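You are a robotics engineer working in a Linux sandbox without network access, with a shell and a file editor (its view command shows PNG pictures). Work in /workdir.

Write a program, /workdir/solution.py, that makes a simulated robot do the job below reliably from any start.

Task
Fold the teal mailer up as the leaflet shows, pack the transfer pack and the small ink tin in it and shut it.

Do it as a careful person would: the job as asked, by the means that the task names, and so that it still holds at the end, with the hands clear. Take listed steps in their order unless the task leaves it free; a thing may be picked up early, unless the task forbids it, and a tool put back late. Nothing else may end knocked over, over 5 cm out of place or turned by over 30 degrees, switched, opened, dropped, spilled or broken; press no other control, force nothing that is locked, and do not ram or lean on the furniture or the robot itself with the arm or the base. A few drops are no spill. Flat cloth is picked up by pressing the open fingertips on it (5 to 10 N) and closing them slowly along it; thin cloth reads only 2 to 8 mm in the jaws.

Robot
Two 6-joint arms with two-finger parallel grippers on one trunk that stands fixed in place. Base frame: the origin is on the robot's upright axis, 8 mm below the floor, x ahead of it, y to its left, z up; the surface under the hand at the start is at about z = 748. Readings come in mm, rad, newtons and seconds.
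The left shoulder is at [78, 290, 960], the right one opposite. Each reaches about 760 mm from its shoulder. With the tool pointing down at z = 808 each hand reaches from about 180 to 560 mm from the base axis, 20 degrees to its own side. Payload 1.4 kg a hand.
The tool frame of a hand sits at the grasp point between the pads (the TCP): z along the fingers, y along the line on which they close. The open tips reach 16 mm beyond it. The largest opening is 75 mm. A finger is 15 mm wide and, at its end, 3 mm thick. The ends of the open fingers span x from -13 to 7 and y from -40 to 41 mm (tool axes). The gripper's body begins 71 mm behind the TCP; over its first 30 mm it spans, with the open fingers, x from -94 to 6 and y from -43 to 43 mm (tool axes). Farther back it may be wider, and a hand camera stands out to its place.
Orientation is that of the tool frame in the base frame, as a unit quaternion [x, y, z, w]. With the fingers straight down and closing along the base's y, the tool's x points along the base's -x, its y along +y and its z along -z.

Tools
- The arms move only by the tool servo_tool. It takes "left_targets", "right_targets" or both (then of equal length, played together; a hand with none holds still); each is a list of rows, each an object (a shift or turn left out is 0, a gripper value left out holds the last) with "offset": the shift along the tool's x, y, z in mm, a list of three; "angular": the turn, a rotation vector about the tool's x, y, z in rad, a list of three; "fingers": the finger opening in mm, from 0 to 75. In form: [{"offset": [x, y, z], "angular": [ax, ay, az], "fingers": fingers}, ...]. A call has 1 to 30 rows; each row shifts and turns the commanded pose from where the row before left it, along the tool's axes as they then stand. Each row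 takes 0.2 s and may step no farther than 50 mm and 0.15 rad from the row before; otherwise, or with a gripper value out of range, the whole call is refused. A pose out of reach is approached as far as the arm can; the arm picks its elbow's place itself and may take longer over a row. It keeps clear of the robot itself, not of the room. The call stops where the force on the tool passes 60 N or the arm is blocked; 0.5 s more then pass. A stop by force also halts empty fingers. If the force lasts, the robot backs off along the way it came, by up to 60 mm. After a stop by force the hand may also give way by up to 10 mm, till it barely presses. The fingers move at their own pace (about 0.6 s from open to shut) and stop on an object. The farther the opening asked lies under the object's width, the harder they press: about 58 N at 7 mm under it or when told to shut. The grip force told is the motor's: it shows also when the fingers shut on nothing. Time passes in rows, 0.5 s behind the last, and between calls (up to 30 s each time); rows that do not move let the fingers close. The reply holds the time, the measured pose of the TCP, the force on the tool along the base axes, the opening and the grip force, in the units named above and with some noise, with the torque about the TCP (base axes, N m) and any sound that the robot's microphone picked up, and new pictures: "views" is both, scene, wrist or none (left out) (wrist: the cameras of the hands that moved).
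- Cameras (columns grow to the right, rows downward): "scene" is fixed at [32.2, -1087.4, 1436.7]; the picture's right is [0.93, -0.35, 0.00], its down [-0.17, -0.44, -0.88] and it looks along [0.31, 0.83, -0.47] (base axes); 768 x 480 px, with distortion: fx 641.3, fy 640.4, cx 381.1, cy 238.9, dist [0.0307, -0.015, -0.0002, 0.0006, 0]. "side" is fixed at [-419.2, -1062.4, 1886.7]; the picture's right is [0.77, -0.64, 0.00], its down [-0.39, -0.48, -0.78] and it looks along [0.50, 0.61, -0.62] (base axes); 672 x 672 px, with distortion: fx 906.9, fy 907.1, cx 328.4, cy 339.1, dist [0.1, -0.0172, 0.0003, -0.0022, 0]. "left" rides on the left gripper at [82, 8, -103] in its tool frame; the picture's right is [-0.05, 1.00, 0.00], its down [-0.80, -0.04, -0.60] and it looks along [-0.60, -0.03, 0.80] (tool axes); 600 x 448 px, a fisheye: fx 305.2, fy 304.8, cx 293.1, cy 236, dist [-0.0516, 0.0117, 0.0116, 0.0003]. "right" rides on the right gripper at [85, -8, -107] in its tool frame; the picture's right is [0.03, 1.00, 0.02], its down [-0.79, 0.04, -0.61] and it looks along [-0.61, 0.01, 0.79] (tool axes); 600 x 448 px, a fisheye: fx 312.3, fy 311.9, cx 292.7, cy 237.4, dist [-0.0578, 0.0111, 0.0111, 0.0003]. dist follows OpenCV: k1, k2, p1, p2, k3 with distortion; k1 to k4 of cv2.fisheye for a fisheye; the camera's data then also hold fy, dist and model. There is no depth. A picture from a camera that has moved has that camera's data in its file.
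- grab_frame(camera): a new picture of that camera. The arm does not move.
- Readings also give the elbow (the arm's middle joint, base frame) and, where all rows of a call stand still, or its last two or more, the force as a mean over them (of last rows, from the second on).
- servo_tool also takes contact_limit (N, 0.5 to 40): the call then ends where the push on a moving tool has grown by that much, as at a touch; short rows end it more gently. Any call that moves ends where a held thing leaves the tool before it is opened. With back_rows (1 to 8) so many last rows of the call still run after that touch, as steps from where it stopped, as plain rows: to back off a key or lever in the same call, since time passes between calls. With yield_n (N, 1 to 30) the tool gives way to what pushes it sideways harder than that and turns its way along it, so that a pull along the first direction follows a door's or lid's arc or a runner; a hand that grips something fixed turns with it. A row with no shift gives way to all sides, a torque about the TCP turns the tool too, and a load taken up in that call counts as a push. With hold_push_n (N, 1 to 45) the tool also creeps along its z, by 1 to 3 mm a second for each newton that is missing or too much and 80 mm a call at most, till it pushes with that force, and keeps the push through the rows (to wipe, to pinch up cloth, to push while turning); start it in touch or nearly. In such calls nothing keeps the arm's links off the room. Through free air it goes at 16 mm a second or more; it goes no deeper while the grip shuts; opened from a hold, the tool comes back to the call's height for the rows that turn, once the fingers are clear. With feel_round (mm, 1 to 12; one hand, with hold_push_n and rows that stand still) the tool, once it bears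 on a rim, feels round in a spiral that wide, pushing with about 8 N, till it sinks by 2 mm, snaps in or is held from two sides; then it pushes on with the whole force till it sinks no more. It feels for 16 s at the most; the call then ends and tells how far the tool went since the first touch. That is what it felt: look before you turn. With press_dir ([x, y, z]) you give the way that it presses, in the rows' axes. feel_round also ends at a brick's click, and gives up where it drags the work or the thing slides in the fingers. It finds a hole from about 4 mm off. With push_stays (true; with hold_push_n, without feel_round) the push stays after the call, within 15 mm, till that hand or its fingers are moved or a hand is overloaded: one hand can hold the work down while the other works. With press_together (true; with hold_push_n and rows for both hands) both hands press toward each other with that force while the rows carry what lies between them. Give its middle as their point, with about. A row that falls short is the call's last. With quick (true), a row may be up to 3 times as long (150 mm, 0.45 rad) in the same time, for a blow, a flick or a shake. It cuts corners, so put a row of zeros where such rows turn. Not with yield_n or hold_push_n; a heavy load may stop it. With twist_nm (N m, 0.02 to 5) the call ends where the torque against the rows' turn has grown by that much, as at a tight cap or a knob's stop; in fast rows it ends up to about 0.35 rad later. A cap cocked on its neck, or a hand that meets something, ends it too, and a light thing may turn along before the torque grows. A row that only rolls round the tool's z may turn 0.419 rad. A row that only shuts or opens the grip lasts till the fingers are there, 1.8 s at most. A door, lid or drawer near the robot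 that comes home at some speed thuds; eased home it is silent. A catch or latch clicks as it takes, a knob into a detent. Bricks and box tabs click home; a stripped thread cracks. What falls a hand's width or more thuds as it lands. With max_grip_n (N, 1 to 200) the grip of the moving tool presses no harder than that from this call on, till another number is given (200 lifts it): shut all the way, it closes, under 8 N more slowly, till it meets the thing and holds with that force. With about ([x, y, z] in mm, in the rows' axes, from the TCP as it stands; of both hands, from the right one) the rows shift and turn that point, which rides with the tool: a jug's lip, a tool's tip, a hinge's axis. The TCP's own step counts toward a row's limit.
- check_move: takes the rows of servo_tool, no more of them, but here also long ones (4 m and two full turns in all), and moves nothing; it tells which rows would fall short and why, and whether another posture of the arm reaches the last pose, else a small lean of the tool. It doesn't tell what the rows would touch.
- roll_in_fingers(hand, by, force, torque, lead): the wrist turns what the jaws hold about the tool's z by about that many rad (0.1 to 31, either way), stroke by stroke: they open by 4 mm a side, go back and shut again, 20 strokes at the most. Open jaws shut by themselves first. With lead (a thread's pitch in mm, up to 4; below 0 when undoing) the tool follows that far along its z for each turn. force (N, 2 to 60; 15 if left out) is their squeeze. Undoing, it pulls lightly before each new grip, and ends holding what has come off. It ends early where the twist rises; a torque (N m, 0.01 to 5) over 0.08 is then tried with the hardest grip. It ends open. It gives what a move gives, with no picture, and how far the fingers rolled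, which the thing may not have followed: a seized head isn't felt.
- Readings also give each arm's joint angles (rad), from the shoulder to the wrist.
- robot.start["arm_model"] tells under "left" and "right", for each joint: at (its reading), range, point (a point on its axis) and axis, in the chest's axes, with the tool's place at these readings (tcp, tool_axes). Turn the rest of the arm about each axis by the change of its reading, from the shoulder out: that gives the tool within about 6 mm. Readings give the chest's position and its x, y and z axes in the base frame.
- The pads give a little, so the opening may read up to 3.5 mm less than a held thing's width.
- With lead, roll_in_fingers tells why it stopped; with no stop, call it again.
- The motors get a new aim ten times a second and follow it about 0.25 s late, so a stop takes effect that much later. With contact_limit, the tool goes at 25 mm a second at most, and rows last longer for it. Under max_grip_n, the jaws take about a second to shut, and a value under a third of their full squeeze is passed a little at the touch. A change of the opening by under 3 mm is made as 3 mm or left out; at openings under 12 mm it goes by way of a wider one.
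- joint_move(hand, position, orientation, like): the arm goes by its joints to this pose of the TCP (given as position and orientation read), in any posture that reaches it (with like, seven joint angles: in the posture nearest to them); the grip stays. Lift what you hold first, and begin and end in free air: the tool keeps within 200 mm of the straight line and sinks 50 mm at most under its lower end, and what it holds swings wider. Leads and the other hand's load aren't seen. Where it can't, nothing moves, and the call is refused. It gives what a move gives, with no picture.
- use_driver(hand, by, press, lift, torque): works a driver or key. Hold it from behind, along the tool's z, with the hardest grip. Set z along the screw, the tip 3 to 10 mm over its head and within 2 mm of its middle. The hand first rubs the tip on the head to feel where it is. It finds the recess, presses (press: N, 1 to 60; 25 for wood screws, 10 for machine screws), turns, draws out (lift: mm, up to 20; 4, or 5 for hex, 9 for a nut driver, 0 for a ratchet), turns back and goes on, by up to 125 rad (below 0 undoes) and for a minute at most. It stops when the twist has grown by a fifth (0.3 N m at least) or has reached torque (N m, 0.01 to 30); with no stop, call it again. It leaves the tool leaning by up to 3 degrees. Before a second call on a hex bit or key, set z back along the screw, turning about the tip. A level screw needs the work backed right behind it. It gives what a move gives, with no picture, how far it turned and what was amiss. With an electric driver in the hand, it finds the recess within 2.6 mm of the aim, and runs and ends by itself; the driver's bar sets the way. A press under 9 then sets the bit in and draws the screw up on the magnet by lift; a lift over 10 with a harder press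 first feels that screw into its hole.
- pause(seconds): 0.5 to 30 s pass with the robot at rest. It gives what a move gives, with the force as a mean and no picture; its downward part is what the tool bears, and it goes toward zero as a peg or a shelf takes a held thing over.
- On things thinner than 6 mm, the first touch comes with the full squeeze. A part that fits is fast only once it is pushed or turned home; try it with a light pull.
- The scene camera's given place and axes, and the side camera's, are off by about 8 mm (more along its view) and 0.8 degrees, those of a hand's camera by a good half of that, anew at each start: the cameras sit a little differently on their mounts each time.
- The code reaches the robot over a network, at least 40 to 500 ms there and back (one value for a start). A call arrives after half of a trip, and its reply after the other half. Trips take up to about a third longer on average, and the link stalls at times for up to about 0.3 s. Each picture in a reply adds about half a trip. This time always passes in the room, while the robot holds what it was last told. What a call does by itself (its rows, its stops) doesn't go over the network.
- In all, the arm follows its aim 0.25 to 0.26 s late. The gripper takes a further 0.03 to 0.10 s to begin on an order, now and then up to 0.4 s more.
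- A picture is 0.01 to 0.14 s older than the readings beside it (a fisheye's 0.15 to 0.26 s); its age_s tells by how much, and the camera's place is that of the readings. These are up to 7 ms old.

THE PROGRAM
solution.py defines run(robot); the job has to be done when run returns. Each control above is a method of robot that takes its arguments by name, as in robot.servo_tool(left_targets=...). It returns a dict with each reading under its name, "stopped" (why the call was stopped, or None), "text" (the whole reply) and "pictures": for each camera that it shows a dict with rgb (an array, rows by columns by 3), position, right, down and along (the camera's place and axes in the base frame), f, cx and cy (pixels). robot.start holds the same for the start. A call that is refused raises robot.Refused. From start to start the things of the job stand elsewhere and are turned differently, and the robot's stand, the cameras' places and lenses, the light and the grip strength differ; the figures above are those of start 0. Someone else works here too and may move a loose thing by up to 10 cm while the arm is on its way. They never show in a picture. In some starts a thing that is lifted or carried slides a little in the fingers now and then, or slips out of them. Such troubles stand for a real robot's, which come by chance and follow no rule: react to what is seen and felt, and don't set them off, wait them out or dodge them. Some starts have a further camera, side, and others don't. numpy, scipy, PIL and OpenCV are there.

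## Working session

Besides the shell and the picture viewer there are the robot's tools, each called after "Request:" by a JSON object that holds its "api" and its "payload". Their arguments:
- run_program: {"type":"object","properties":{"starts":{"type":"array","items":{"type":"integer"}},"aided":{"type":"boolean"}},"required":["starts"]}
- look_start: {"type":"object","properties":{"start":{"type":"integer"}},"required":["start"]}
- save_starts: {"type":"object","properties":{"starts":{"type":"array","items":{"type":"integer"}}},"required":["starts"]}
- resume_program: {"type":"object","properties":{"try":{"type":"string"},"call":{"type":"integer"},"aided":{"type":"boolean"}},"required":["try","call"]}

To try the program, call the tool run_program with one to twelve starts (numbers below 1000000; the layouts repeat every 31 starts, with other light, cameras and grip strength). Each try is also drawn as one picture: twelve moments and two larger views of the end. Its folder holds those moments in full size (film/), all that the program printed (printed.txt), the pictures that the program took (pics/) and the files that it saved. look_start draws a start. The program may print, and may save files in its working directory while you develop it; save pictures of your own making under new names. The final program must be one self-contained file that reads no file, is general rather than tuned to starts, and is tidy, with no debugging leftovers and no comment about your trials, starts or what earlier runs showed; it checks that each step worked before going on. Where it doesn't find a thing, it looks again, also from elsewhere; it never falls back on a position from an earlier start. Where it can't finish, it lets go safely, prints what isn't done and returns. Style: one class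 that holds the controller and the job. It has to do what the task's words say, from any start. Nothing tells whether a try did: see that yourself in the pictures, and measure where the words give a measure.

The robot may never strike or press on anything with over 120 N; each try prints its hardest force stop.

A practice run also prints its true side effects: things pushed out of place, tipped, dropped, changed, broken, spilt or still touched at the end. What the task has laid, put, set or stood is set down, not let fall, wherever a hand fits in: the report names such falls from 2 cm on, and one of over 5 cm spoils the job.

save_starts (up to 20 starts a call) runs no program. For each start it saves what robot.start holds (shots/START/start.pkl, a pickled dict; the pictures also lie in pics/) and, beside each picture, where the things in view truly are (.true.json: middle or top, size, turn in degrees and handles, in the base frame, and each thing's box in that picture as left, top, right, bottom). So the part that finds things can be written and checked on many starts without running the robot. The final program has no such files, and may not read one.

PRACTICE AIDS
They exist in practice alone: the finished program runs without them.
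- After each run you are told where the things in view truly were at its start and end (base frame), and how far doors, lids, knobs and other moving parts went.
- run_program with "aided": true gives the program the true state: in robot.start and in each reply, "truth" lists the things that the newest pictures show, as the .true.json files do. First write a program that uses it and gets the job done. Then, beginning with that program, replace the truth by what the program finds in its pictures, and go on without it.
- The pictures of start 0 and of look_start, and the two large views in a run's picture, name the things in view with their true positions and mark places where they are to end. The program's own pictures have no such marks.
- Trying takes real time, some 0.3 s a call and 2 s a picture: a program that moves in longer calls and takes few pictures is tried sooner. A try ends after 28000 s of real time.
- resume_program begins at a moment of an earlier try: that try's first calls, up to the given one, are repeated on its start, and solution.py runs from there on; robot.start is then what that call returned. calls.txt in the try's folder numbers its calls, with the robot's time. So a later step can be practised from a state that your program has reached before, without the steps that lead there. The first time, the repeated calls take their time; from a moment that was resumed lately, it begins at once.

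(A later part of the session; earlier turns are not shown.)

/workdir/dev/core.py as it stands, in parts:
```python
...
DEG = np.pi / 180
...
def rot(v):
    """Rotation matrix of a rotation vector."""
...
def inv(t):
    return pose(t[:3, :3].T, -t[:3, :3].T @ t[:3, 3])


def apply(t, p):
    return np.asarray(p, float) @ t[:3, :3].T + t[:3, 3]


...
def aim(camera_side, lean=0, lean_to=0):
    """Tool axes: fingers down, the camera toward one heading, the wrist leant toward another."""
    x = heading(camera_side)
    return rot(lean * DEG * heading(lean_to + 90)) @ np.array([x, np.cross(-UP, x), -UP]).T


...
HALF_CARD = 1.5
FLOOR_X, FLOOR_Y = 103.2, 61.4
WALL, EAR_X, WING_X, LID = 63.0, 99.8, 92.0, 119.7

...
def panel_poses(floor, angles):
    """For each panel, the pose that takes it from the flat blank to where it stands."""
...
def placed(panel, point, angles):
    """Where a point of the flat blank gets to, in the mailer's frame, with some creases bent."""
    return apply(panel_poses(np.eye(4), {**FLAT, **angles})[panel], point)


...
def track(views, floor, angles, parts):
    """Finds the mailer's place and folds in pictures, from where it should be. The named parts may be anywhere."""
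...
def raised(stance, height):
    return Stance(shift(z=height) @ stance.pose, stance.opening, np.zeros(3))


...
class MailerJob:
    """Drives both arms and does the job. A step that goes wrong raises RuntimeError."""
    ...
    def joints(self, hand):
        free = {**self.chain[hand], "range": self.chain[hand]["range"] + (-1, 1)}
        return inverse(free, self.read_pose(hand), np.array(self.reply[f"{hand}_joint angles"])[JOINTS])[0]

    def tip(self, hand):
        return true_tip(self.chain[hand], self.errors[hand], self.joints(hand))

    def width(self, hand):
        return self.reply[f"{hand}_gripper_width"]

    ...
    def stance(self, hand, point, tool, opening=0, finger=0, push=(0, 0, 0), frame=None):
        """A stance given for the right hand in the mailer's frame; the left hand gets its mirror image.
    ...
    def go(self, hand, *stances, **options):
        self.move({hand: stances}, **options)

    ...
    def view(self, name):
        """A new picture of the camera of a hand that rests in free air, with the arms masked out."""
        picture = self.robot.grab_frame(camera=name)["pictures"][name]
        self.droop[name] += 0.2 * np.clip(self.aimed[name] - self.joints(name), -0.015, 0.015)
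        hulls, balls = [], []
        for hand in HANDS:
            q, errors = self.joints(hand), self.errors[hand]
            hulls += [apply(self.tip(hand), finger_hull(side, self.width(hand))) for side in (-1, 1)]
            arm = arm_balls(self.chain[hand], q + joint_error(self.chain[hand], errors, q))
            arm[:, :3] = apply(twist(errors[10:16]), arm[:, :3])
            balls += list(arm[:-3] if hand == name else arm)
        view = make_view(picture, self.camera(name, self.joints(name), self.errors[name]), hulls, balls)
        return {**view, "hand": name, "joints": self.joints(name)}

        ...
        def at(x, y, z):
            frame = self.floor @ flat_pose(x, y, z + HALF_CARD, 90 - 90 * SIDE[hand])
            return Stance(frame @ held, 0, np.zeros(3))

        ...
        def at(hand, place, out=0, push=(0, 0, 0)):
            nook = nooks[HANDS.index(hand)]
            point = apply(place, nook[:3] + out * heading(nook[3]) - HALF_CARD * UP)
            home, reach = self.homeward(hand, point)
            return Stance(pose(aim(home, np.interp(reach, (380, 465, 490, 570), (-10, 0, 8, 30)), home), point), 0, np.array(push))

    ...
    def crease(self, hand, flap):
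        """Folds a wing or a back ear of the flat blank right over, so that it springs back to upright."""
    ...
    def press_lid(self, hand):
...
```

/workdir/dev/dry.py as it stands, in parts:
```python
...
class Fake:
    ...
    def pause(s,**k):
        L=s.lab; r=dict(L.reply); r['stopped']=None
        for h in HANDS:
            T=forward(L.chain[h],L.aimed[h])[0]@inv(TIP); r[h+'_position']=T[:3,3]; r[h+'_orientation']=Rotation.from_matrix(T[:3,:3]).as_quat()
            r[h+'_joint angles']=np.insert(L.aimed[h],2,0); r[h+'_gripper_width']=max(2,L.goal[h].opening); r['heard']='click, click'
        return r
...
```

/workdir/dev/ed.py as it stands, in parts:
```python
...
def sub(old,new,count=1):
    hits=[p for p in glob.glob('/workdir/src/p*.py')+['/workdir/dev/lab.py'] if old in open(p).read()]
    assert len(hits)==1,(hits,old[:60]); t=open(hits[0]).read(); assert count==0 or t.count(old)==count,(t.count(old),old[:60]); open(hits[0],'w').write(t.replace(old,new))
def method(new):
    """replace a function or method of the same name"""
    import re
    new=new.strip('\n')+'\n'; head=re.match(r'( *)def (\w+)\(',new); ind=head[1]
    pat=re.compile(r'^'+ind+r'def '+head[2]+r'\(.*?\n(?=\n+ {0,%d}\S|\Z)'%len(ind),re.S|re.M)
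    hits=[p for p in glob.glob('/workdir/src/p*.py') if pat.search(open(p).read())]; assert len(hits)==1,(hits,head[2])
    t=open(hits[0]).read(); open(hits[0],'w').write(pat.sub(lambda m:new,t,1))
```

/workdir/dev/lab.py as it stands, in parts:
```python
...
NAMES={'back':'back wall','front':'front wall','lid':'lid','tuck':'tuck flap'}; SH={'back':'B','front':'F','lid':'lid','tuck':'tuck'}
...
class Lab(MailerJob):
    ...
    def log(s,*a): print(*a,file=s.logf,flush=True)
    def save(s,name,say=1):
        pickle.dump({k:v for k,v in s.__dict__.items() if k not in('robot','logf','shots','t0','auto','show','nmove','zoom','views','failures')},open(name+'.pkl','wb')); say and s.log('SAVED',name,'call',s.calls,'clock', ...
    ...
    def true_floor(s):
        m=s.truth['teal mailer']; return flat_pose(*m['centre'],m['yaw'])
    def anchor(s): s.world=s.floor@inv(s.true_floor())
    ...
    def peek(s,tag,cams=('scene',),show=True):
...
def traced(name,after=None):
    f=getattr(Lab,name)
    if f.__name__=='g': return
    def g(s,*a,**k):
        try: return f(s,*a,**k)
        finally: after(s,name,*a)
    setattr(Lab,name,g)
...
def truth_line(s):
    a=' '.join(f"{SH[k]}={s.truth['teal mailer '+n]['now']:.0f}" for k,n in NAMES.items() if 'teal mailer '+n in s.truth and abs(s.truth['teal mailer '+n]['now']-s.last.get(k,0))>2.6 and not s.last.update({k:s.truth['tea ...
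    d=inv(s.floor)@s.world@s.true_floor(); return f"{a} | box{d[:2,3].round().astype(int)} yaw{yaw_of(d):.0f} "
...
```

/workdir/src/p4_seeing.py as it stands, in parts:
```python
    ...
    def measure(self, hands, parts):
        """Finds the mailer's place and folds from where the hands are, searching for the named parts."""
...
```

```bash
cd /workdir && cat dev/lab.py dev/whole.py solution.py; cat dev/ed.py; cat L; cat dev/mk.sh
```

```text
import os,pickle,time,glob,traceback
os.system('/workdir/dev/mk.sh')
from core import *
np.set_printoptions(suppress=True,linewidth=200,precision=1)
NAMES={'back':'back wall','front':'front wall','lid':'lid','tuck':'tuck flap'}; SH={'back':'B','front':'F','lid':'lid','tuck':'tuck'}
for sd in HANDS:
    for n,t,k in(('back ear','back ear','be'),('front ear','front ear','fe'),('outer','outer wall','o'),('top','wall top','t'),('inner','inner wall','i'),('wing','lid wing','w')):
        NAMES[f'{sd} {n}']=f'{sd} {t}'; SH[f'{sd} {n}']=sd[0].upper()+k
KEYS=set(pickle.load(open('/workdir/shots/8/start.pkl','rb')))|{'truth','stopped','text','pictures'}
class Spy:
    def __init__(s,robot,lab): s._r=robot; s.lab=lab; s.start=robot.start; s.Refused=robot.Refused
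    def __getattr__(s,n):
        f=getattr(s._r,n)
        def g(**k):
            s.lab.calls+=1; r=f(**k)
            if r.get('pictures'): s.rgb=list(r['pictures'].values())[0]['rgb']
            if 'truth' in r and r.get('pictures'): s.lab.truth.update({t['name']:t for t in r['truth']})
            for key in r:
                if key not in KEYS and not any(w in key for w in('joints allow','mean force','taken')): s.lab.log('   KEY',key,r[key])
            return r
        return g
class Lab(MailerJob):
    def __init__(s,robot,resume=None):
        s.logf=open('log.txt','w'); s.shots=[]; s.calls=0; s.truth={}; s.t0=time.time()
        if resume:
            s.__dict__.update(pickle.load(open(glob.glob(f'/workdir/runs/{resume}.pkl')[0],'rb'))); s.robot=Spy(robot,s); s.views=[]; s.failures=(RuntimeError,robot.Refused); s.things=getattr(s,'things',{}); s.droop=getattr(s,'droop',{h:np.zeros(6) for h in HANDS})
            s.goal={h:g._replace(push=g.push*np.ones(3)) for h,g in s.goal.items()}
        else: super().__init__(Spy(robot,s))
    def log(s,*a): print(*a,file=s.logf,flush=True)
    def save(s,name,say=1):
        pickle.dump({k:v for k,v in s.__dict__.items() if k not in('robot','logf','shots','t0','auto','show','nmove','zoom','views','failures')},open(name+'.pkl','wb')); say and s.log('SAVED',name,'call',s.calls,'clock',s.reply['clock'],'real',round(time.time()-s.t0))
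    clicks=0; last={}; auto=None; zoom=0; show=(); nmove=0
    def move(s,*a,**k):
        try: super().move(*a,**k)
        finally:
            if s.auto:
                f=[f for f in traceback.extract_stack() if f.name not in('move','go')][-1]; s.nmove+=1
                s.peek(f'{s.nmove} {f.name}',s.auto,show=s.show=='all' or s.nmove in s.show)
    def own(s,h): return apply(inv(s.floor),s.tip(h)[:3,3])*[SIDE[h],1,1]
    def true_floor(s):
        m=s.truth['teal mailer']; return flat_pose(*m['centre'],m['yaw'])
    def anchor(s): s.world=s.floor@inv(s.true_floor())
    def cheat(s):
        z=s.floor[2,3]; s.floor=s.world@s.true_floor(); s.floor[2,3]=z
        s.angles.update({k:s.truth['teal mailer '+n]['now'] for k,n in NAMES.items() if 'teal mailer '+n in s.truth})
    def shot(s,im,tag):
        im=cv2.resize(im,(480,360),interpolation=cv2.INTER_AREA); cv2.putText(im,tag,(5,20),0,.6,(0,0,255),2); s.shots.append(im)
        S=s.shots+[s.shots[0]*0]*(-len(s.shots)%4); cv2.imwrite('m.png',np.vstack([np.hstack(S[i:i+4]) for i in range(0,len(S),4)]))
    def peek(s,tag,cams=('scene',),show=True):
        T={}
        for c in cams:
            r=s.robot.grab_frame(camera=c); T.update({t['name']:t for t in r.get('truth',[])}); p=r['pictures'][c]; im=p['rgb'][...,::-1]
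            if c in('scene','side'):
                u=project(p,apply(s.floor,[0,30,80]),camera_pose(p)); w=520*p['f']/np.linalg.norm(s.floor[:3,3]-p['position'])
                im=cv2.warpAffine(im,np.array([[w/480,0,u[0]-w/2],[0,w/480,u[1]-w*3/8]]),(480,360),flags=cv2.INTER_CUBIC|cv2.WARP_INVERSE_MAP)
            elif s.zoom:
                u=project(p,apply(s.read_pose(c),[0,0,0]),camera_pose(p)); w=s.zoom
                im=cv2.warpAffine(im,np.array([[w/480,0,u[0]-w/2],[0,w/480,u[1]-w*3/8]]),(480,360),flags=cv2.INTER_CUBIC|cv2.WARP_INVERSE_MAP)
            if show: s.shot(im,tag)
        a=' '.join(f"{SH[k]}={T['teal mailer '+n]['now']:.0f}" for k,n in NAMES.items() if 'teal mailer '+n in T and abs(T['teal mailer '+n]['now']-s.last.get(k,0))>1.6 and not s.last.update({k:T['teal mailer '+n]['now']}))
        m=T.get('teal mailer'); mm=''
        if m and hasattr(s,'world'):
            d=inv(s.floor)@s.world@s.true_floor(); mm=f"box{d[:3,3].round().astype(int)} yaw{yaw_of(d):.0f} tilt{m['tilt']}"
        s.log(tag,'|',a,'|',mm,*[f"{h[0]}{s.own(h).round().astype(int)} e{(s.floor[:3,:3].T@(s.tip(h)-s.goal[h].pose)[:3,3]*[SIDE[h],1,1]).round().astype(int)} f{(s.floor[:3,:3].T@s.reply[h+'_contact_force']*[SIDE[h],1,1]).round().astype(int)} w{s.width(h):.0f} g{s.reply[h+'_grasp_force']:.0f}" for h in HANDS if s.own(h)[2]<280])
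def on(name,p,**a):
    A=dict.fromkeys(PANELS,0.); A.update({k.replace('_',' '):v for k,v in a.items()}); return apply(panel_poses(np.eye(4),A)[name],p)
def traced(name,after=None):
    f=getattr(Lab,name)
    if f.__name__=='g': return
    def g(s,*a,**k):
        try: return f(s,*a,**k)
        finally: after(s,name,*a)
    setattr(Lab,name,g)
def place_log(s,name,*a):
    m=s.truth['teal mailer']
    s.log(name,*[x[:,:2].astype(int).tolist() if isinstance(x,np.ndarray) else x for x in a[:1]],'est',s.floor[:3,3].round(),round(yaw_of(s.floor)),'true',np.array(m['centre']),m['yaw'],*[f"{n[-4:]}{t.centre[:2].round()}{(t.centre-s.truth[n]['centre'])[:2].round()}" for n,t in s.things.items() if n in s.truth and name!='slide'])
def _view(s,name):
    v=MailerJob.view(s,name); tag=[f.name for f in traceback.extract_stack() if f.name not in('_view','g','sight','<listcomp>')][-1]
    pickle.dump(dict({k:x for k,x in v.items() if k not in('rgb','chroma','teal','clear')},clear=cv2.imencode('.png',v['clear'].astype(np.uint8))[1],truth=dict(s.truth),floor=s.floor,angles=dict(s.angles),world=getattr(s,'world',None),tag=tag,tip=s.tip(name),png=cv2.imencode('.png',s.robot.rgb)[1]),open(f'v{s.calls:03d}_{name}.pkl','wb')); return v
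Lab.view=_view
def load_views(run,tag=None):
    out=[]
    for k,f in enumerate(sorted(glob.glob(f'/workdir/runs/{run}/v[0-9]*.pkl'))):
        d=pickle.load(open(f,'rb')); a,b=os.path.split(f)
        if tag and d['tag'] not in tag: continue
        rgb=cv2.imdecode(d['png'],1) if 'png' in d else cv2.imread([p for p in sorted(glob.glob(f'{a}/pics/*.png')) if '/000' not in p][k])[...,::-1]
        v=make_view({**d,'rgb':rgb},d['pose']); out.append({**d,**v,'clear':cv2.imdecode(d['clear'],0).astype(np.float32),'evidence':v['evidence']*cv2.imdecode(d['clear'],0),'file':a.split('/')[-1]+' '+b[1:-4]})
    return out
def montage(ims,cols,f='a'):
    ims=ims+[ims[0]*0]*(-len(ims)%cols); cv2.imwrite(f'/workdir/v/{f}.png',np.vstack([np.hstack(ims[i:i+cols]) for i in range(0,len(ims),cols)]))
def guarded(f):
    def run(robot):
        try: f(robot)
        except Exception as e: print(repr(e)[:300],repr(e.__context__ or "")[:150],[(x.name,x.lineno) for x in traceback.extract_tb(e.__traceback__) if x.name not in('g','go','move','mv','p2')][1:],file=sys.stdout if hasattr(robot,'lab') else open('err.txt','w'))
    return run
import sys
def truth_line(s):
    a=' '.join(f"{SH[k]}={s.truth['teal mailer '+n]['now']:.0f}" for k,n in NAMES.items() if 'teal mailer '+n in s.truth and abs(s.truth['teal mailer '+n]['now']-s.last.get(k,0))>2.6 and not s.last.update({k:s.truth['teal mailer '+n]['now']}))
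    d=inv(s.floor)@s.world@s.true_floor(); return f"{a} | box{d[:2,3].round().astype(int)} yaw{yaw_of(d):.0f} "
def cheat_measure(s,views,*a,**k):
    s.log([f.name for f in traceback.extract_stack() if f.name not in('look','cheat_measure','g')][-1],s.calls,truth_line(s)); s.cheat(); s.save(f'c{s.calls}',0)
import sys; sys.path.insert(0,'/workdir/dev')
from lab import *
if not hasattr(Lab,'measure'): Lab.measure=cheat_measure
@guarded
def run(robot):
    R,L='right','left'
    s=Lab(robot); s.survey(); s.place_blank(); s.calibrate(); s.anchor(); s.log(s.floor[:3,3],yaw_of(s.floor)); s.save('flat')
    for h in HANDS: s.crease(h,'wing'); s.look()
    s.lift_front(R); s.look(); s.hold(L,(35,25),aim(-70,36,-5)); s.push_front(R,22,95); s.look(R); s.flatten_ear(R); s.look(R); s.push_front(R,35,178); s.look(); s.save('front')
    for h in HANDS: s.turn_ear(h,-41,43); s.look(h); s.turn_ear(h,18,162); s.look()
    for h in HANDS: s.crease(h,'back ear'); s.look()
    s.save('ears')
    s.raise_back(L); s.look(R); s.lift_side(R); s.look(R); s.roll_side(R); s.look(R); s.press_side(R); s.withdraw(L); s.look(); s.save('one')
    s.hold(R,(48,5),aim(-10,24,-25)); s.look(L); s.lift_side(L); s.look(L); s.roll_side(L); s.look(); s.press_side(L); s.look(); s.log(s.floor[:3,3],yaw_of(s.floor)); s.save('open')
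    s.put_in(PACK,-30,0); s.look(); s.put_in(TIN,52,6); s.look(); s.save('packed')
    s.crease_tuck(L); s.tuck_in(L); s.press_lid(L); s.look()
import sys; sys.path.insert(0,'/workdir/dev')
from lab import *
if not hasattr(Lab,'measure'): Lab.measure=cheat_measure
def after(s,name,*a):
    if hasattr(s,'dry'): return
    A={**s.angles,**{k:s.truth['teal mailer '+NAMES[k]]['now'] for k in('lid','tuck')}}; P=panel_poses(s.world@s.true_floor(),A); t=s.tip('left'); w=s.width('left')
    s.log('     near',(apply(inv(P['tuck'])@t,[0,-w/2,0])[1:]-[244.2,0]).round(),'far',(apply(inv(P['lid'])@t,[0,w/2,0])[1:]-[244.2,0]).round())
traced('move',after)
@guarded
def run(robot):
    R,L='right','left'
    s=Lab(robot,'067*/c469'); at=lambda *a:s.astride(L,*a)
    s.go(L,raised(s.goal[L],25)); s.settle(); s.measure([s.view(L),s.view(L),s.view(L)])
    s.auto=('left',); s.show=(1,2,3,4,5,7,8); s.peek('0',('left',)); l,t=s.angles['lid'],s.angles['tuck']
    s.go(L,at(l,t,66),step=10)
    s.go(L,at(l+13,60,66,1.6,27),at(l+20,75,62,3.4,18),step=10,sliding=2)
    s.go(L,at(27,90,56,4.6,10),step=10,sliding=2)
    s.go(L,at(27,105,48,5.4,0),step=10,sliding=2)
    s.go(L,at(27,118,38,5.5,-10),at(27,120,35,5,-15),at(27,120,35,5,-15),step=10,sliding=2); s.save('v')
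    for l in 45,60,73: s.go(L,at(l,120,35,4.5,-15-(l-27)/2),sliding=2)
    s.angles.update(lid=73, tuck=120); s.press_lid(L); s.auto=None; s.robot.pause(seconds=10); s.peek('end',show=0)
import glob
def sub(old,new,count=1):
    hits=[p for p in glob.glob('/workdir/src/p*.py')+['/workdir/dev/lab.py'] if old in open(p).read()]
    assert len(hits)==1,(hits,old[:60]); t=open(hits[0]).read(); assert count==0 or t.count(old)==count,(t.count(old),old[:60]); open(hits[0],'w').write(t.replace(old,new))
def method(new):
    """replace a function or method of the same name"""
    import re
    new=new.strip('\n')+'\n'; head=re.match(r'( *)def (\w+)\(',new); ind=head[1]
    pat=re.compile(r'^'+ind+r'def '+head[2]+r'\(.*?\n(?=\n+ {0,%d}\S|\Z)'%len(ind),re.S|re.M)
    hits=[p for p in glob.glob('/workdir/src/p*.py') if pat.search(open(p).read())]; assert len(hits)==1,(hits,head[2])
    t=open(hits[0]).read(); open(hits[0],'w').write(pat.sub(lambda m:new,t,1))
#!/bin/bash
rm -f /workdir/v/m.png; for d in $(ls -d /workdir/runs/* | sort | tail -${1:-1}); do echo ${d##*/}; sed -E 's/ tilt0//; s/ w0 g[0-9]+//g; s/ g-?0\b//g; s/ [A-Za-z]+=-?1\b//g; s/\[ +/[/g; s/ +/ /g; s/ yaw-?0 / /; s/([0-9])\.([] ])/\1\2/g' $d/log.txt; tail -5 $d/printed.txt; cat $d/err.txt 2>/dev/null; cp $d/m.png /workdir/v/m.png 2>/dev/null; done
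#!/bin/bash
cd /workdir; cat src/p*.py > dev/core.py
```

```bash
cd /workdir && cat dev/dry.py; ls runs | tail -12; cat runs/067*/log.txt | cut -c1-220 | head -60
```

```text
"""dry run of solution.py on a perfect robot without physics: reach, row limits, arm clearance, names"""
import sys,runpy,symtable,builtins,os
os.makedirs('/tmp/dry',exist_ok=True); os.chdir('/tmp/dry')
import lab
from lab import *
def names(t,G):
    for sy in t.get_symbols():
        if t.get_name()!='top' and sy.is_global() and sy.is_referenced() and sy.get_name() not in G and not hasattr(builtins,sy.get_name()): print('UNDEFINED',sy.get_name(),'in',t.get_name())
    for c in t.get_children(): names(c,G)
names(symtable.symtable(open('/workdir/dev/core.py').read(),'c','exec'),vars(lab))
class Fake:
    Refused=ValueError
    start=pickle.load(open('/workdir/shots/8/start.pkl','rb'))
    def servo_tool(s,**k):
        for h in HANDS:
            for r in k.get(h+'_targets',[]):
                if np.linalg.norm(r.get('offset',0))>50 or np.linalg.norm(r.get('angular',0))>.15: print('ROW TOO LONG',h,r)
        return s.pause()
    def pause(s,**k):
        L=s.lab; r=dict(L.reply); r['stopped']=None
        for h in HANDS:
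            T=forward(L.chain[h],L.aimed[h])[0]@inv(TIP); r[h+'_position']=T[:3,3]; r[h+'_orientation']=Rotation.from_matrix(T[:3,:3]).as_quat()
            r[h+'_joint angles']=np.insert(L.aimed[h],2,0); r[h+'_gripper_width']=max(2,L.goal[h].opening); r['heard']='click, click'
        return r
    joint_move=pause
    def grab_frame(s,camera): return s.start
BN=['fore']*7+['wrist']+['rail']*6+['body']*3+['cam']*3
F=Fake(); init=Lab.__init__
def i2(s,*a,**k): init(s,*a,**k); sight(s,'left'); F.lab=s; s.card=(6,); s.worst=999; s.dry=True; s.warn=''
Lab.__init__=i2; plan=Lab.plan
def p2(s,h,st,slack):
    q=s.aimed[h]
    for x in st:
        q2,miss=s.solve(h,x.pose,q)
        if miss>slack: print('UNREACH',h,apply(inv(s.floor),x.pose[:3,3]),np.round(inverse(s.chain[h],x.pose,q)[0],2).tolist()); break
        q=q2; t,pp,ax=forward(s.chain[h],q); A=arm_balls(s.chain[h],q+np.cross(ax,t[:3,3]-pp)@x.push/STIFFNESS)
        if ((A[:,0]-A[:,3]<155)&(A[:,2]-A[:,3]<842)).any(): s.warn='SHELF'
        if (arm_balls(s.chain[h],q)@[0,0,1,-1]<s.floor[2,3]+5).any(): s.warn='TABLE'
        A0=arm_balls(s.chain[h],inverse(s.chain[h],x.pose,q)[0])
        for n,t in panel_poses(s.floor,s.angles).items():
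            p=apply(inv(t),A0[:,:3]); ol=PANELS[n][3].astype(np.float32)
            d=np.hypot([max(0,-cv2.pointPolygonTest(ol,(float(a),float(b)),True)) for a,b in p[:,:2]],p[:,2])-1.5-A0[:,3]
            if d.min()<s.card[0]: s.card=(round(d.min()),h,BN[d.argmin()],n)
        s.balls[h].append((A,A0))
    return plan(s,h,st,slack)
Lab.plan=p2
seen=set()
def print(*a):
    if str(a) not in seen: seen.add(str(a)); builtins.print(*a)
def pk(s,tag,*a,**k):
    if s.worst<25: print(tag,'arms',round(s.worst),*s.pair)
    if s.warn: print(tag,s.warn)
    if len(s.card)>1: print(tag,'card',*s.card)
    s.card=(6,); s.worst=999; s.warn=''
def mv(s,*a,**k):
    s.balls={h:[[arm_balls(s.chain[h],inverse(s.chain[h],p,s.aimed[h])[0]) for p in(s.command[h],s.goal[h].pose)]] for h in HANDS}
    MailerJob.move(s,*a,**k)
    for i in range(1,max(map(len,s.balls.values()))):
      for m in 0,1:
        A,B=(b[min(i,len(b)-1)][m] for b in s.balls.values()); D=np.linalg.norm(A[:,None,:3]-B[None,:,:3],axis=2)-A[:,None,3]-B[None,:,3]
        if D.min()<s.worst: s.worst=D.min(); s.pair=[BN[i] for i in np.unravel_index(D.argmin(),D.shape)]+['true']*m
    f=[f for f in traceback.extract_stack() if f.name not in('mv','go','g','run','_run_code','_run_module_code','run_path','<module>','<lambda>','attempt')]; pk(s,'>'.join(x.name for x in f)+f':{traceback.extract_stack()[-2].lineno if not f else f[-1].lineno}')
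Lab.move=mv; Lab.peek=pk; Lab.cheat=lambda s:None

import json,core
def layout(n):
    T={}
    for f in glob.glob(f'/workdir/shots/{n}/pics/*.true.json'): T.update({t['name']:t for t in json.load(open(f))['things']})
    return T
def sight(s,h,anew=False):
    if s.floor is None: s.truth=T; s.floor=s.true_floor(); s.world=np.eye(4)
    s.sightings.append((h,)); return True
def spot(s,v):
    if not hasattr(s,'mem'): s.mem={n:Thing(np.r_[T[n]['centre'][:2],s.table()],T[n]['yaw'],*T[n]['size'][:2]) for n in(PACK,TIN)}
    s.mem.update(s.things); s.things.update(s.mem)
def chart(v,M,th):
    x=table_grid(0,CELL)[...,0].astype(np.float32); c=float((M@MIDDLE)[0,3]); return x-(c-205),max(c+280,700)-x
Lab.sight=sight; Lab.spot=spot; Lab.view=lambda s,h:None; core.chart_table=chart; Lab.check_held=lambda *a:None; Lab.measure=lambda *a,**k:None
for n in ([] if 'n' in sys.argv else range(31) if 'all' in sys.argv else sys.argv[1:] or [8]):
    T=layout(n); builtins.print(n,end=' '); runpy.run_path('/workdir/solution.py')['run'](F)
print('dry done')
061_start20
061_start5
062_start19
062_start20
063_start19
063_start20
064_start5
065_start5
066_start5
067_start5
068_start5
069_start5
1 roll_side | B=86 F=89 lid=-36 Lbe=88 Lfe=84 Lw=95 Ro=44 Rt=14 | box[0 0 0] yaw0 tilt0 l[101  27  24] e[ 5  1 -4] f[-1  1  9] w2 g49 r[250   1  36] e[-1 -2 -2] f[0 0 2] w50 g0
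2 braced | Rbe=91 Rfe=90 Ro=90 Rt=57 Ri=12 | box[ 0 -1  0] yaw0 tilt0 l[99 27 24] e[ 3  1 -4] f[3 2 8] w2 g50 r[ 80 -15  66] e[-3 -7 -4] f[ 4 -5  3] w62 g1
   KEY stopped in row 11 (right hand) the held thing left the tool; the commanded pose is now the measured one
3 braced | Rt=90 Ri=49 | box[0 0 0] yaw0 tilt0 l[98 27 24] e[ 2  1 -4] f[3 0 7] w2 g50 r[81 -8  5] e[ -2 -11  -7] f[ 0 -3  3] w50 g1
4 braced |  | box[0 0 0] yaw0 tilt0 l[98 27 24] e[ 2  1 -4] f[3 0 7] w2 g50 r[81 -8  5] e[ -2 -11  -7] f[ 0 -3  3] w50 g1
5 braced | Rt=69 Ri=111 | box[-1  1  1] yaw1 tilt1 l[101  27  24] e[ 5  1 -4] f[1 1 6] w2 g50 r[99 -4  9] e[-2 -7 -4] f[0 0 0] w9 g50
6 roll_side |  | box[-1  1  0] yaw1 tilt0 l[101  27  24] e[ 5  1 -4] f[0 2 5] w2 g50 r[101  -7   3] e[  1 -10  -9] f[-1 -1 22] w8 g50
7 roll_side | Rt=72 Ri=108 | box[-1  1  0] yaw1 tilt0 l[101  27  24] e[ 5  1 -4] f[1 0 7] w2 g50 r[101  -7   0] e[  1 -10 -12] f[-1 -1 19] w9 g9
8 roll_side |  | box[-1  1  0] yaw1 tilt0 l[101  27  24] e[ 5  1 -4] f[-1  2  6] w2 g50 r[101  -8   0] e[  1 -11 -12] f[-1  0 20] w9 g5
9 roll_side |  | box[-1  1  0] yaw1 tilt0 l[101  27  24] e[ 5  1 -4] f[0 2 6] w2 g50 r[101  -7   0] e[  1 -10 -12] f[-1 -2 21] w9 g5
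10 withdraw |  | box[-1  1  1] yaw1 tilt0 l[101  26  24] e[ 5  0 -4] f[0 0 8] w2 g50 r[100  -2   6] e[ 0 -5 -6] f[-1 -1 -4] w9 g5
11 withdraw | Ri=106 | box[-1  1  0] yaw1 tilt0 l[101  26  24] e[ 5  0 -4] f[1 2 7] w2 g50 r[102 -24  98] e[ 2 -2 -1] f[ 0  0 -2] w30 g0
run 343 Rw=94 | box[-1  1] yaw1 
   KEY heard click, click
run 348 Rt=87 | box[0 0] yaw-0 
run 354 Ri=92 | box[ 3 -1] yaw1 
run 359  | box[0 0] yaw-0 
run 372 Lt=14 | box[0 0] yaw-0 
12 roll_side | Lo=42 | box[0 0 0] yaw-0 tilt0 l[250   1  35] e[-1 -2 -3] f[1 0 3] w50 g0 r[60  0  0] e[ 2 -5 -3] f[-1 -2 23] w0 g39
13 braced | Lbe=92 Lfe=91 Lo=90 Lt=59 Li=11 | box[0 1 0] yaw-0 tilt0 l[ 81 -14  64] e[-1 -6 -6] f[ 5 -2  5] w62 g0 r[57  1  1] e[-1 -4 -2] f[ 3 -3 22] w0 g39
   KEY the left forearm leant on something, up to 25 N 
14 braced | Lt=98 Li=53 | box[0 1 0] yaw-0 tilt0 l[91 -9  6] e[  8 -12  -6] f[ 6 -5  7] w50 g0 r[58  1  1] e[ 0 -4 -2] f[ 3 -3 26] w0 g39
   KEY the left forearm leant on something, up to 12 N 
15 braced | Lt=69 Li=111 | box[0 1 0] yaw-0 tilt0 l[100  -8   7] e[ -1 -11  -6] f[0 0 3] w9 g50 r[60  0  0] e[ 2 -5 -3] f[ 1 -3 24] w0 g38
16 roll_side | Lbe=90 | box[0 1 0] yaw-0 tilt0 l[103 -10   3] e[  3 -13  -9] f[-1 -3 24] w8 g50 r[60  1  0] e[ 2 -4 -3] f[ 0 -1 25] w0 g39
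17 roll_side | Lt=73 Li=107 | box[0 1 0] yaw-0 tilt0 l[103 -10   0] e[  3 -13 -12] f[-1 -1 23] w9 g9 r[60  1  0] e[ 2 -4 -3] f[ 1 -2 24] w0 g39
18 roll_side |  | box[0 1 0] yaw-0 tilt0 l[103 -10   0] e[  3 -13 -12] f[-1 -1 23] w9 g5 r[60  1  0] e[ 2 -4 -3] f[ 0 -3 24] w0 g38
19 roll_side |  | box[0 1 0] yaw-0 tilt0 l[103 -10   0] e[  3 -13 -12] f[ 0 -1 22] w9 g5 r[60  1  0] e[ 2 -4 -3] f[ 1 -3 24] w0 g39
20 withdraw |  | box[0 1 0] yaw-0 tilt0 l[101  -6   5] e[ 1 -9 -7] f[-1 -1 -2] w9 g5 r[60  1  0] e[ 2 -4 -3] f[ 0 -3 24] w0 g38
21 withdraw | Li=105 | box[0 1 0] yaw-0 tilt0 l[100 -27  95] e[ 0 -4 -4] f[-1  1 -2] w30 g0 r[60  1  0] e[ 2 -4 -3] f[ 0 -3 26] w0 g38
run 407  | box[0 1] yaw-0 
   KEY heard click, click
run 413 Lt=88 Li=92 | box[0 0] yaw-0 
run 429  | box[0 0] yaw-0 
run 445  | box[0 0] yaw-0 
1 crease_tuck | B=89 Rw=90 | box[0 1 0] yaw1 tilt0 l[149 -22 170] e[-1 -2 -5] f[ 1 -2  0] w0 g38 r[ 93  77 139] e[ 1 -2 -6] f[ 0 -2  0] w2 g50
2 crease_tuck | B=91 lid=14 Rw=88 | box[3 0 0] yaw-1 tilt0 l[149 -22 170] e[-1 -2 -5] f[ 1 -2  0] w0 g39 r[ 96   6 119] e[ 4 -2 -7] f[ 0  0 -1] w2 g50
3 crease_tuck |  | box[3 0 0] yaw-1 tilt0 l[ 21  10 253] e[-4 -2 -6] f[ 3 -3 -2] w50 g0 r[ 96   6 119] e[ 4 -2 -7] f[-1  1  0] w2 g50
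4 crease_tuck | tuck=-3 | box[3 0 0] yaw-1 tilt0 l[ 24  25 190] e[-1 -3 -6] f[ 0 -1  2] w2 g50 r[ 96   6 119] e[ 4 -2 -7] f[-1  1  0] w2 g50
5 withdraw |  | box[3 0 0] yaw-1 tilt0 l[ 24  25 190] e[-1 -3 -6] f[0 0 1] w2 g50 r[ 96   6 120] e[ 4 -2 -6] f[0 1 0] w2 g50
6 withdraw |  | box[3 0 0] yaw-1 tilt0 l[ 24  25 190] e[-1 -3 -6] f[0 0 3] w2 g50 r[ 92 -35 154] e[0 0 2] f[-2  2 -1] w20 g0
7 steady |  | box[3 0 0] yaw-1 tilt0 l[ 24  26 190] e[-1 -2 -6] f[-1  1  2] w2 g50 r[103 -26  75] e[ 2 -1 -2] f[0 0 2] w0 g37
8 steady |  | box[3 0 0] yaw-1 tilt0 l[ 24  26 190] e[-1 -2 -6] f[0 0 1] w2 g50 r[103 -27  63] e[ 2 -2 -4] f[ 2  0 18] w0 g36
9 crease_tuck | lid=16 tuck=48 | box[ 2 -1  0] yaw-1 tilt0 l[ 25  14 184] e[ 0  0 -3] f[3 0 0] w2 g50 r[103 -27  63] e[ 2 -2 -4] f[ 2  1 17] w0 g36
10 crease_tuck | lid=5 tuck=46 | box[ 2 -1  0] yaw-1 tilt0 l[ 24 -41 207] e[-1 -1 -4] f[-2  1 -2] w30 g0 r[103 -27  63] e[ 2 -2 -4] f[ 4  0 17] w0 g37
11 tuck_in | lid=-1 | box[ 2 -1  0] yaw-1 tilt0 l[ 22  52 223] e[-1 -2 -6] f[ 2 -5 -2] w66 g0 r[103 -27  63] e[ 2 -2 -4] f[ 2  0 17] w0 g37
tuck_in 469  | box[ 2 -1] yaw-1 
12 tuck_in | lid=23 tuck=-23 | box[ 0 -2  0] yaw1 tilt0 l[ 23  18 156] e[0 1 6] f[3 3 7] w34 g21 r[101 -24  63] e[ 2 -2 -4] f[ 2  0 18] w0 g37
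13 tuck_in | lid=84 tuck=-34 | box[ 0 -2  0] yaw1 tilt0 l[ 24 -42  72] e[ 1 -7 -7] f[ 3 -4  9] w34 g20 r[101 -24  62] e[ 2 -2 -5] f[ 3  0 17] w0 g36
14 press_lid | lid=61 tuck=-22 | box[ 0 -3  0] yaw2 tilt0 l[ 22 -58 112] e[ 0  3 -4] f[ 1 -1 -2] w50 g0 r[101 -24  63] e[ 1 -2 -4] f[ 3  1 17] w0 g36
run 480 lid=26 tuck=-28 | box[-93  54] yaw63 
```

View /workdir/start0/pics/000_side.png

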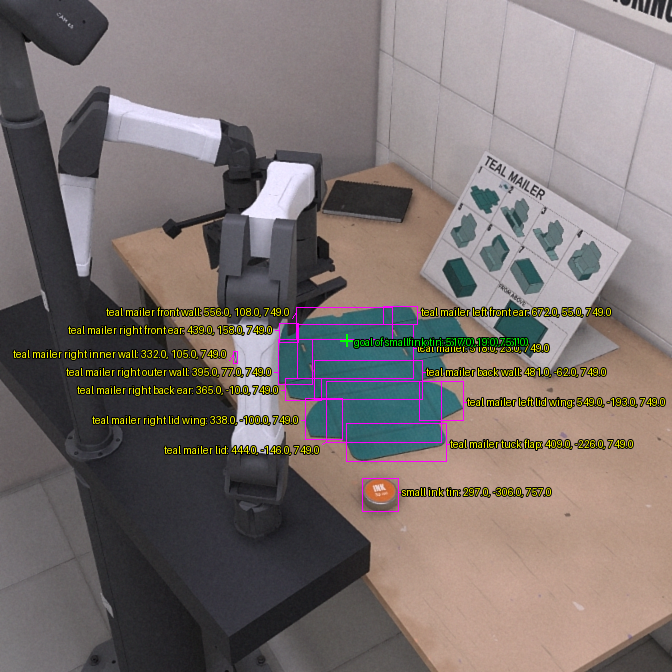

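```bash
cd /workdir && python3 - <<'E'
import sys; sys.path.insert(0,'/workdir/dev')
from ed import *
sub('''        self.droop[name] += 0.2 * np.clip(self.aimed[name] - self.joints(name), -0.015, 0.015)
''','''        if not self.goal[name].push.any():
            self.droop[name] += 0.2 * np.clip(self.aimed[name] - self.joints(name), -0.015, 0.015)
''')
sub('A new picture of the camera of a hand that rests in free air, with the arms masked out.','A new picture of a resting hand\'s camera, with the arms masked out. In free air, the arm\'s droop is learnt too.')
method('''
    def astride(self, hand, lid, tuck, opening, force=0, slant=0, depth=37):
        """Open fingers over the tuck flap's crease. The near tip pushes on the flap, at a depth from the crease."""
        point = placed("tuck", (20, TUCK_Y + depth, -2), {"back": 90, "lid": lid, "tuck": tuck})
        tool = rot([(lid - np.interp(tuck, (40, 100), (5, 27))) * DEG, 0, 0]) @ aim(0, 36, 0)
        return self.stance(hand, point - 4 * tool[:, 2], tool, opening, 1, rot([(lid + tuck + slant) * DEG, 0, 0]) @ (0, -force, 0))
''')
sub('WALL, EAR_X, WING_X, LID = 63.0, 99.8, 92.0, 119.7','WALL, TUCK_Y = 63.0, 244.2')
sub('FLOOR_X, FLOOR_Y = 103.2, 61.4\n','')
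open('/workdir/dev/lab.py','a').write('''
def _measure(s,hands,parts):
    tag=[f.name for f in traceback.extract_stack() if f.name not in('look','_measure','g')][-1]
    try: MailerJob.measure(s,hands,parts)
    except RuntimeError: tag+=' LOST'; raise
    finally:
        if s.truth:
            if not hasattr(s,'world'): s.anchor()
            e=' '.join(f"{SH[k]}{s.angles[k]-s.truth['teal mailer '+n]['now']:+.0f}" for k,n in NAMES.items() if 'teal mailer '+n in s.truth and abs(s.angles[k]-s.truth['teal mailer '+n]['now'])>5)
            s.log(tag,s.calls,truth_line(s),e and 'ERR '+e,f"{s.fit['share']:.2f}" if s.fit['share']<.8 else '')
        else:
            s.log(tag,s.calls,' '.join(f"{SH[k]}={s.angles[k]:.0f}" for k in NAMES if abs(s.angles[k]-s.last.get(k,0))>4 and not s.last.update({k:s.angles[k]})),f"{s.fit['share']:.2f}" if s.fit['share']<.8 else '')
        s.save(f'c{s.calls}',0)
Lab.measure=_measure
import core
def _track(*a): Lab.fit=track(*a); return Lab.fit
core.track=_track
''')
sub("s.things=getattr(s,'things',{});","s.things=getattr(s,'things',{}); s.done=getattr(s,'done',set());")
E
grep -n "FLOOR_X\|EAR_X\|WING_X\|LID\b" src/*.py
cat > solution.py <<'E'
import sys; sys.path.insert(0,'/workdir/dev')
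from lab import *
def after(s,name,*a):
    if hasattr(s,'dry') or not s.auto: return
    A={**s.angles,**{k:s.truth['teal mailer '+NAMES[k]]['now'] for k in('lid','tuck')}}; P=panel_poses(s.world@s.true_floor(),A); t=s.tip('left'); w=s.width('left')
    s.log('     near',(apply(inv(P['tuck'])@t,[0,-w/2,0])[1:]-[244.2,0]).round(),'far',(apply(inv(P['lid'])@t,[0,w/2,0])[1:]-[244.2,0]).round())
traced('move',after)
@guarded
def run(robot):
    R,L='right','left'
    s=Lab(robot,'067*/c469'); at=lambda *a,**k:s.astride(L,*a,**k)
    s.go(L,raised(s.goal[L],28)); s.measure([L],['lid'])
    s.auto=('left',); s.show=(1,2,3,4,5,6,8,9); l,t=s.angles['lid'],s.angles['tuck']
    s.go(L,raised(at(l,t,66),15),at(l,t,66),step=10)
    s.go(L,*[at(l+a,t+b,66,4.3*b/37) for a,b in((10,3),(22,10))],step=10)
    s.go(L,*[at(l+a,t+b,66,4.3*b/37) for a,b in((34,22),(38,35))],step=10)
    s.go(L,at(l+34,95,66,4.3*(95-t)/37),step=10)
    s.angles.update(lid=l+34,tuck=95); s.measure([L],['lid']); l,t=s.angles['lid'],s.angles['tuck']
    d=apply(inv(panel_poses(s.floor,s.angles)['tuck'])@s.tip(L),[0,-s.width(L)/2,4])[1]-TUCK_Y; s.log('d',d)
    s.go(L,at(l,105,1.35*d,5.5,-8,d),at(l,115,1.15*d,5,-22,d),step=10,sliding=2)
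    s.go(L,*[at(l,124,d+1,4.5,-35,d)]*2,step=10,sliding=2); s.save('v')
    for l in 60,73: s.go(L,at(l,124,d+1,4.5,-35-(l-40)/2,d),sliding=2)
    s.angles.update(lid=73, tuck=120); s.press_lid(L); s.auto=None; s.robot.pause(seconds=10); s.peek('end',show=0)
E
python3 dev/dry.py 2>&1 | grep -v card
```

```text
dry done
```

Request:
{"api": "resume_program", "payload": {"try": "067_start5", "call": 469, "aided": true}}

```text
start 5: the program ran to its end; ended at 879 s after 29 calls; force stops 0; side effects: order box right roll is still touched; picture: runs/070_start5/film.png
truly, at the start (base frame, mm): teal mailer middle [382.0, 22.0, 749.0], turned -63.0 degrees; transfer pack middle [348.0, 388.0, 756.0], turned -78.0 degrees; teal mailer inside top [386.0, 23.0, 751.0], turned -63.0 degrees; small ink tin middle [290.0, -232.0, 757.0], turned 47.0 degrees; teal mailer right front ear middle [358.0, -133.0, 749.0], turned to -0.0 degrees (shut 90.0, open 0.0); teal mailer front wall middle [300.0, -20.0, 749.0], turned to 0.0 degrees (shut 90.0, open 0.0); teal mailer left back ear middle [407.0, 177.0, 749.0], turned to 0.0 degrees (shut 90.0, open 0.0); teal mailer left inner wall middle [290.0, 204.0, 749.0], turned to 0.0 degrees (shut 90.0, open 0.0); teal mailer left wall top middle [306.0, 173.0, 749.0], turned to 0.0 degrees (shut 90.0, open 0.0); teal mailer left outer wall middle [322.0, 142.0, 749.0], turned to 0.0 degrees (shut 90.0, open 0.0); teal mailer right outer wall middle [443.0, -99.0, 749.0], turned to 0.0 degrees (shut 90.0, open 0.0); teal mailer left lid wing middle [496.0, 208.0, 749.0], turned to 0.0 degrees (shut 90.0, open 0.0); teal mailer right wall top middle [459.0, -130.0, 749.0], turned to 0.0 degrees (shut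 90.0, open 0.0); teal mailer right inner wall middle [474.0, -161.0, 749.0], turned to 0.0 degrees (shut 90.0, open 0.0); teal mailer left front ear middle [243.0, 94.0, 749.0], turned to -0.0 degrees (shut 90.0, open 0.0); teal mailer right back ear middle [522.0, -51.0, 749.0], turned to 0.0 degrees (shut 90.0, open 0.0)
truly, at the end (base frame, mm): teal mailer middle [400.0, 0.0, 749.0], turned -88.0 degrees; transfer pack middle [393.0, 29.0, 759.0], turned -88.0 degrees; teal mailer inside top [404.0, 0.0, 751.0], turned -88.0 degrees; small ink tin middle [402.0, -58.0, 760.0], turned 120.0 degrees; teal mailer right wall top middle [405.0, -99.0, 812.0], turned to 86.8 degrees (shut 90.0, open 0.0); teal mailer right outer wall middle [405.0, -103.0, 781.0], turned to 90.4 degrees (shut 90.0, open 0.0); teal mailer right inner wall middle [404.0, -96.0, 781.0], turned to 92.6 degrees (shut 90.0, open 0.0); teal mailer lid middle [401.0, 0.0, 810.0], turned to 91.5 degrees (shut 90.0, open 0.0); teal mailer front wall middle [339.0, -2.0, 780.0], turned to 89.7 degrees (shut 90.0, open 0.0); teal mailer tuck flap middle [342.0, -2.0, 779.0], turned to 88.1 degrees (shut 90.0, open 0.0); teal mailer left wall top middle [396.0, 100.0, 812.0], turned to 87.4 degrees (shut 90.0, open 0.0); teal mailer left front ear middle [362.0, 99.0, 780.0], turned to 89.5 degrees (shut 90.0, open 0.0); teal mailer left lid wing middle [397.0, 90.0, 787.0], turned to 95.2 degrees (shut 90.0, open 0.0); teal mailer left inner wall middle [396.0, 97.0, 782.0], turned to 91.9 degrees (shut 90.0, open 0.0); teal mailer left outer wall middle [396.0, 104.0, 781.0], turned to 89.6 degrees (shut 90.0, open 0.0); teal mailer back wall middle [461.0, 3.0, 781.0], turned to 90.7 degrees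 (shut 90.0, open 0.0)
truly, parts that move: teal mailer right front ear turns from 90 (shut) to 0 (open) degrees: -0 at the start, -0 to 90 on the way, 90 at the end; teal mailer front wall turns from 90 (shut) to 0 (open) degrees: 0 at the start, 0 to 90.5 on the way, 89.7 at the end; teal mailer left back ear turns from 90 (shut) to 0 (open) degrees: 0 at the start, 0 to 89.5 on the way, 89.5 at the end; teal mailer left inner wall turns from 90 (shut) to 0 (open) degrees: 0 at the start, 0 to 91.9 on the way, 91.9 at the end; teal mailer left wall top turns from 90 (shut) to 0 (open) degrees: 0 at the start, 0 to 87.6 on the way, 87.4 at the end; teal mailer left outer wall turns from 90 (shut) to 0 (open) degrees: 0 at the start, 0 to 89.6 on the way, 89.6 at the end; teal mailer right outer wall turns from 90 (shut) to 0 (open) degrees: 0 at the start, 0 to 90.4 on the way, 90.4 at the end; teal mailer left lid wing turns from 90 (shut) to 0 (open) degrees: 0 at the start, 0 to 95.3 on the way, 95.2 at the end
```

```bash
cd /workdir && ./L
```

```text
070_start5
run 472 B=90 F=89 tuck=45 Lbe=90 Lfe=90 Lo=90 Lt=88 Li=92 Lw=95 Rbe=90 Rfe=90 Ro=90 Rt=87 Ri=93 Rw=88 | box[1 -1] 
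1 g | lid=2 tuck=46 | box[1 -1 0] l[20 70 203] e[-2 -2 -7] f[-2 5 0] w66 r[102 -25 63] e[2 -2 -4] f[3 0 16]
 near [30 -7] far [13 -48]
2 g | lid=26 | box[1 -1 0] l[22 13 190] e[0 -1 -5] f[-3 3 2] w66 r[102 -25 63] e[2 -2 -4] f[3 0 17]
 near [30 -6] far [6 -46]
3 g | lid=47 tuck=68 | box[1 -1 0] l[24 -21 145] e[1 -6 -11] f[0 -1 6] w66 r[102 -25 63] e[2 -2 -4] f[3 0 16]
 near [26 -3] far [-22 -34]
4 g | tuck=80 | box[1 -1 0] l[24 -15 135] e[2 -12 -14] f[2 -7 2] w66 g1 r[102 -25 63] e[2 -2 -4] f[2 0 17]
 near [24 -2] far [-38 -26]
run 482 | box[2 -2] 
d 26.064061687507376
 KEY stopped in row 5 (left hand) the held thing left the tool; the commanded pose is now the measured one
5 g | lid=55 tuck=94 | box[2 -2 0] l[23 -32 123] e[1 -10 -6] f[-1 -4 4] w28 g2 r[102 -24 63] e[1 0 -4] f[2 1 18]
 near [12 1] far [-20 -10]
6 g | | box[2 -2 0] l[23 -32 123] e[1 -10 -6] f[-1 -4 4] w28 g2 r[102 -24 63] e[1 0 -4] f[2 1 18]
 near [12 1] far [-20 -10]
 KEY stopped in row 2 (left hand) the held thing left the tool; the commanded pose is now the measured one
7 g | lid=58 tuck=92 Rw=90 | box[2 0 0] l[22 -31 122] e[-1 -11 -6] f[0 -6 4] w28 g2 r[101 -23 63] e[0 1 -4] f[1 1 16]
 near [8 1] far [-21 -13]
8 g | | box[2 0 0] l[22 -31 122] e[-1 -11 -6] f[0 -6 4] w28 g2 r[101 -23 63] e[0 1 -4] f[1 1 16]
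 near [8 1] far [-21 -13]
SAVED v call 490 clock 855.7 real 45
9 g | lid=70 | box[2 0 0] l[21 -37 108] e[-1 -4 1] f[4 -8 11] w28 g2 r[101 -23 63] e[0 1 -4] f[2 2 16]
 near [2 4] far [-22 -20]
10 g | B=88 lid=81 tuck=102 | box[3 4 0] yaw-2 l[18 -40 77] e[-5 0 -7] f[-1 -3 3] w26 g5 r[100 -22 63] e[-1 2 -4] f[1 1 17]
 near [13 3] far [-21 -9]
11 g | lid=92 tuck=88 | box[3 4 0] yaw-2 l[24 -53 115] e[3 8 -1] f[0 0 -1] w50 r[100 -23 63] e[-1 1 -4] f[1 1 17]
 near [-54 -23] far [-28 -59]
end | B=91 | box[3 4 0] yaw-2 l[24 -53 115] e[3 8 -1] f[0 0 -1] w50 r[100 -23 63] e[-1 1 -4] f[1 1 17]
```

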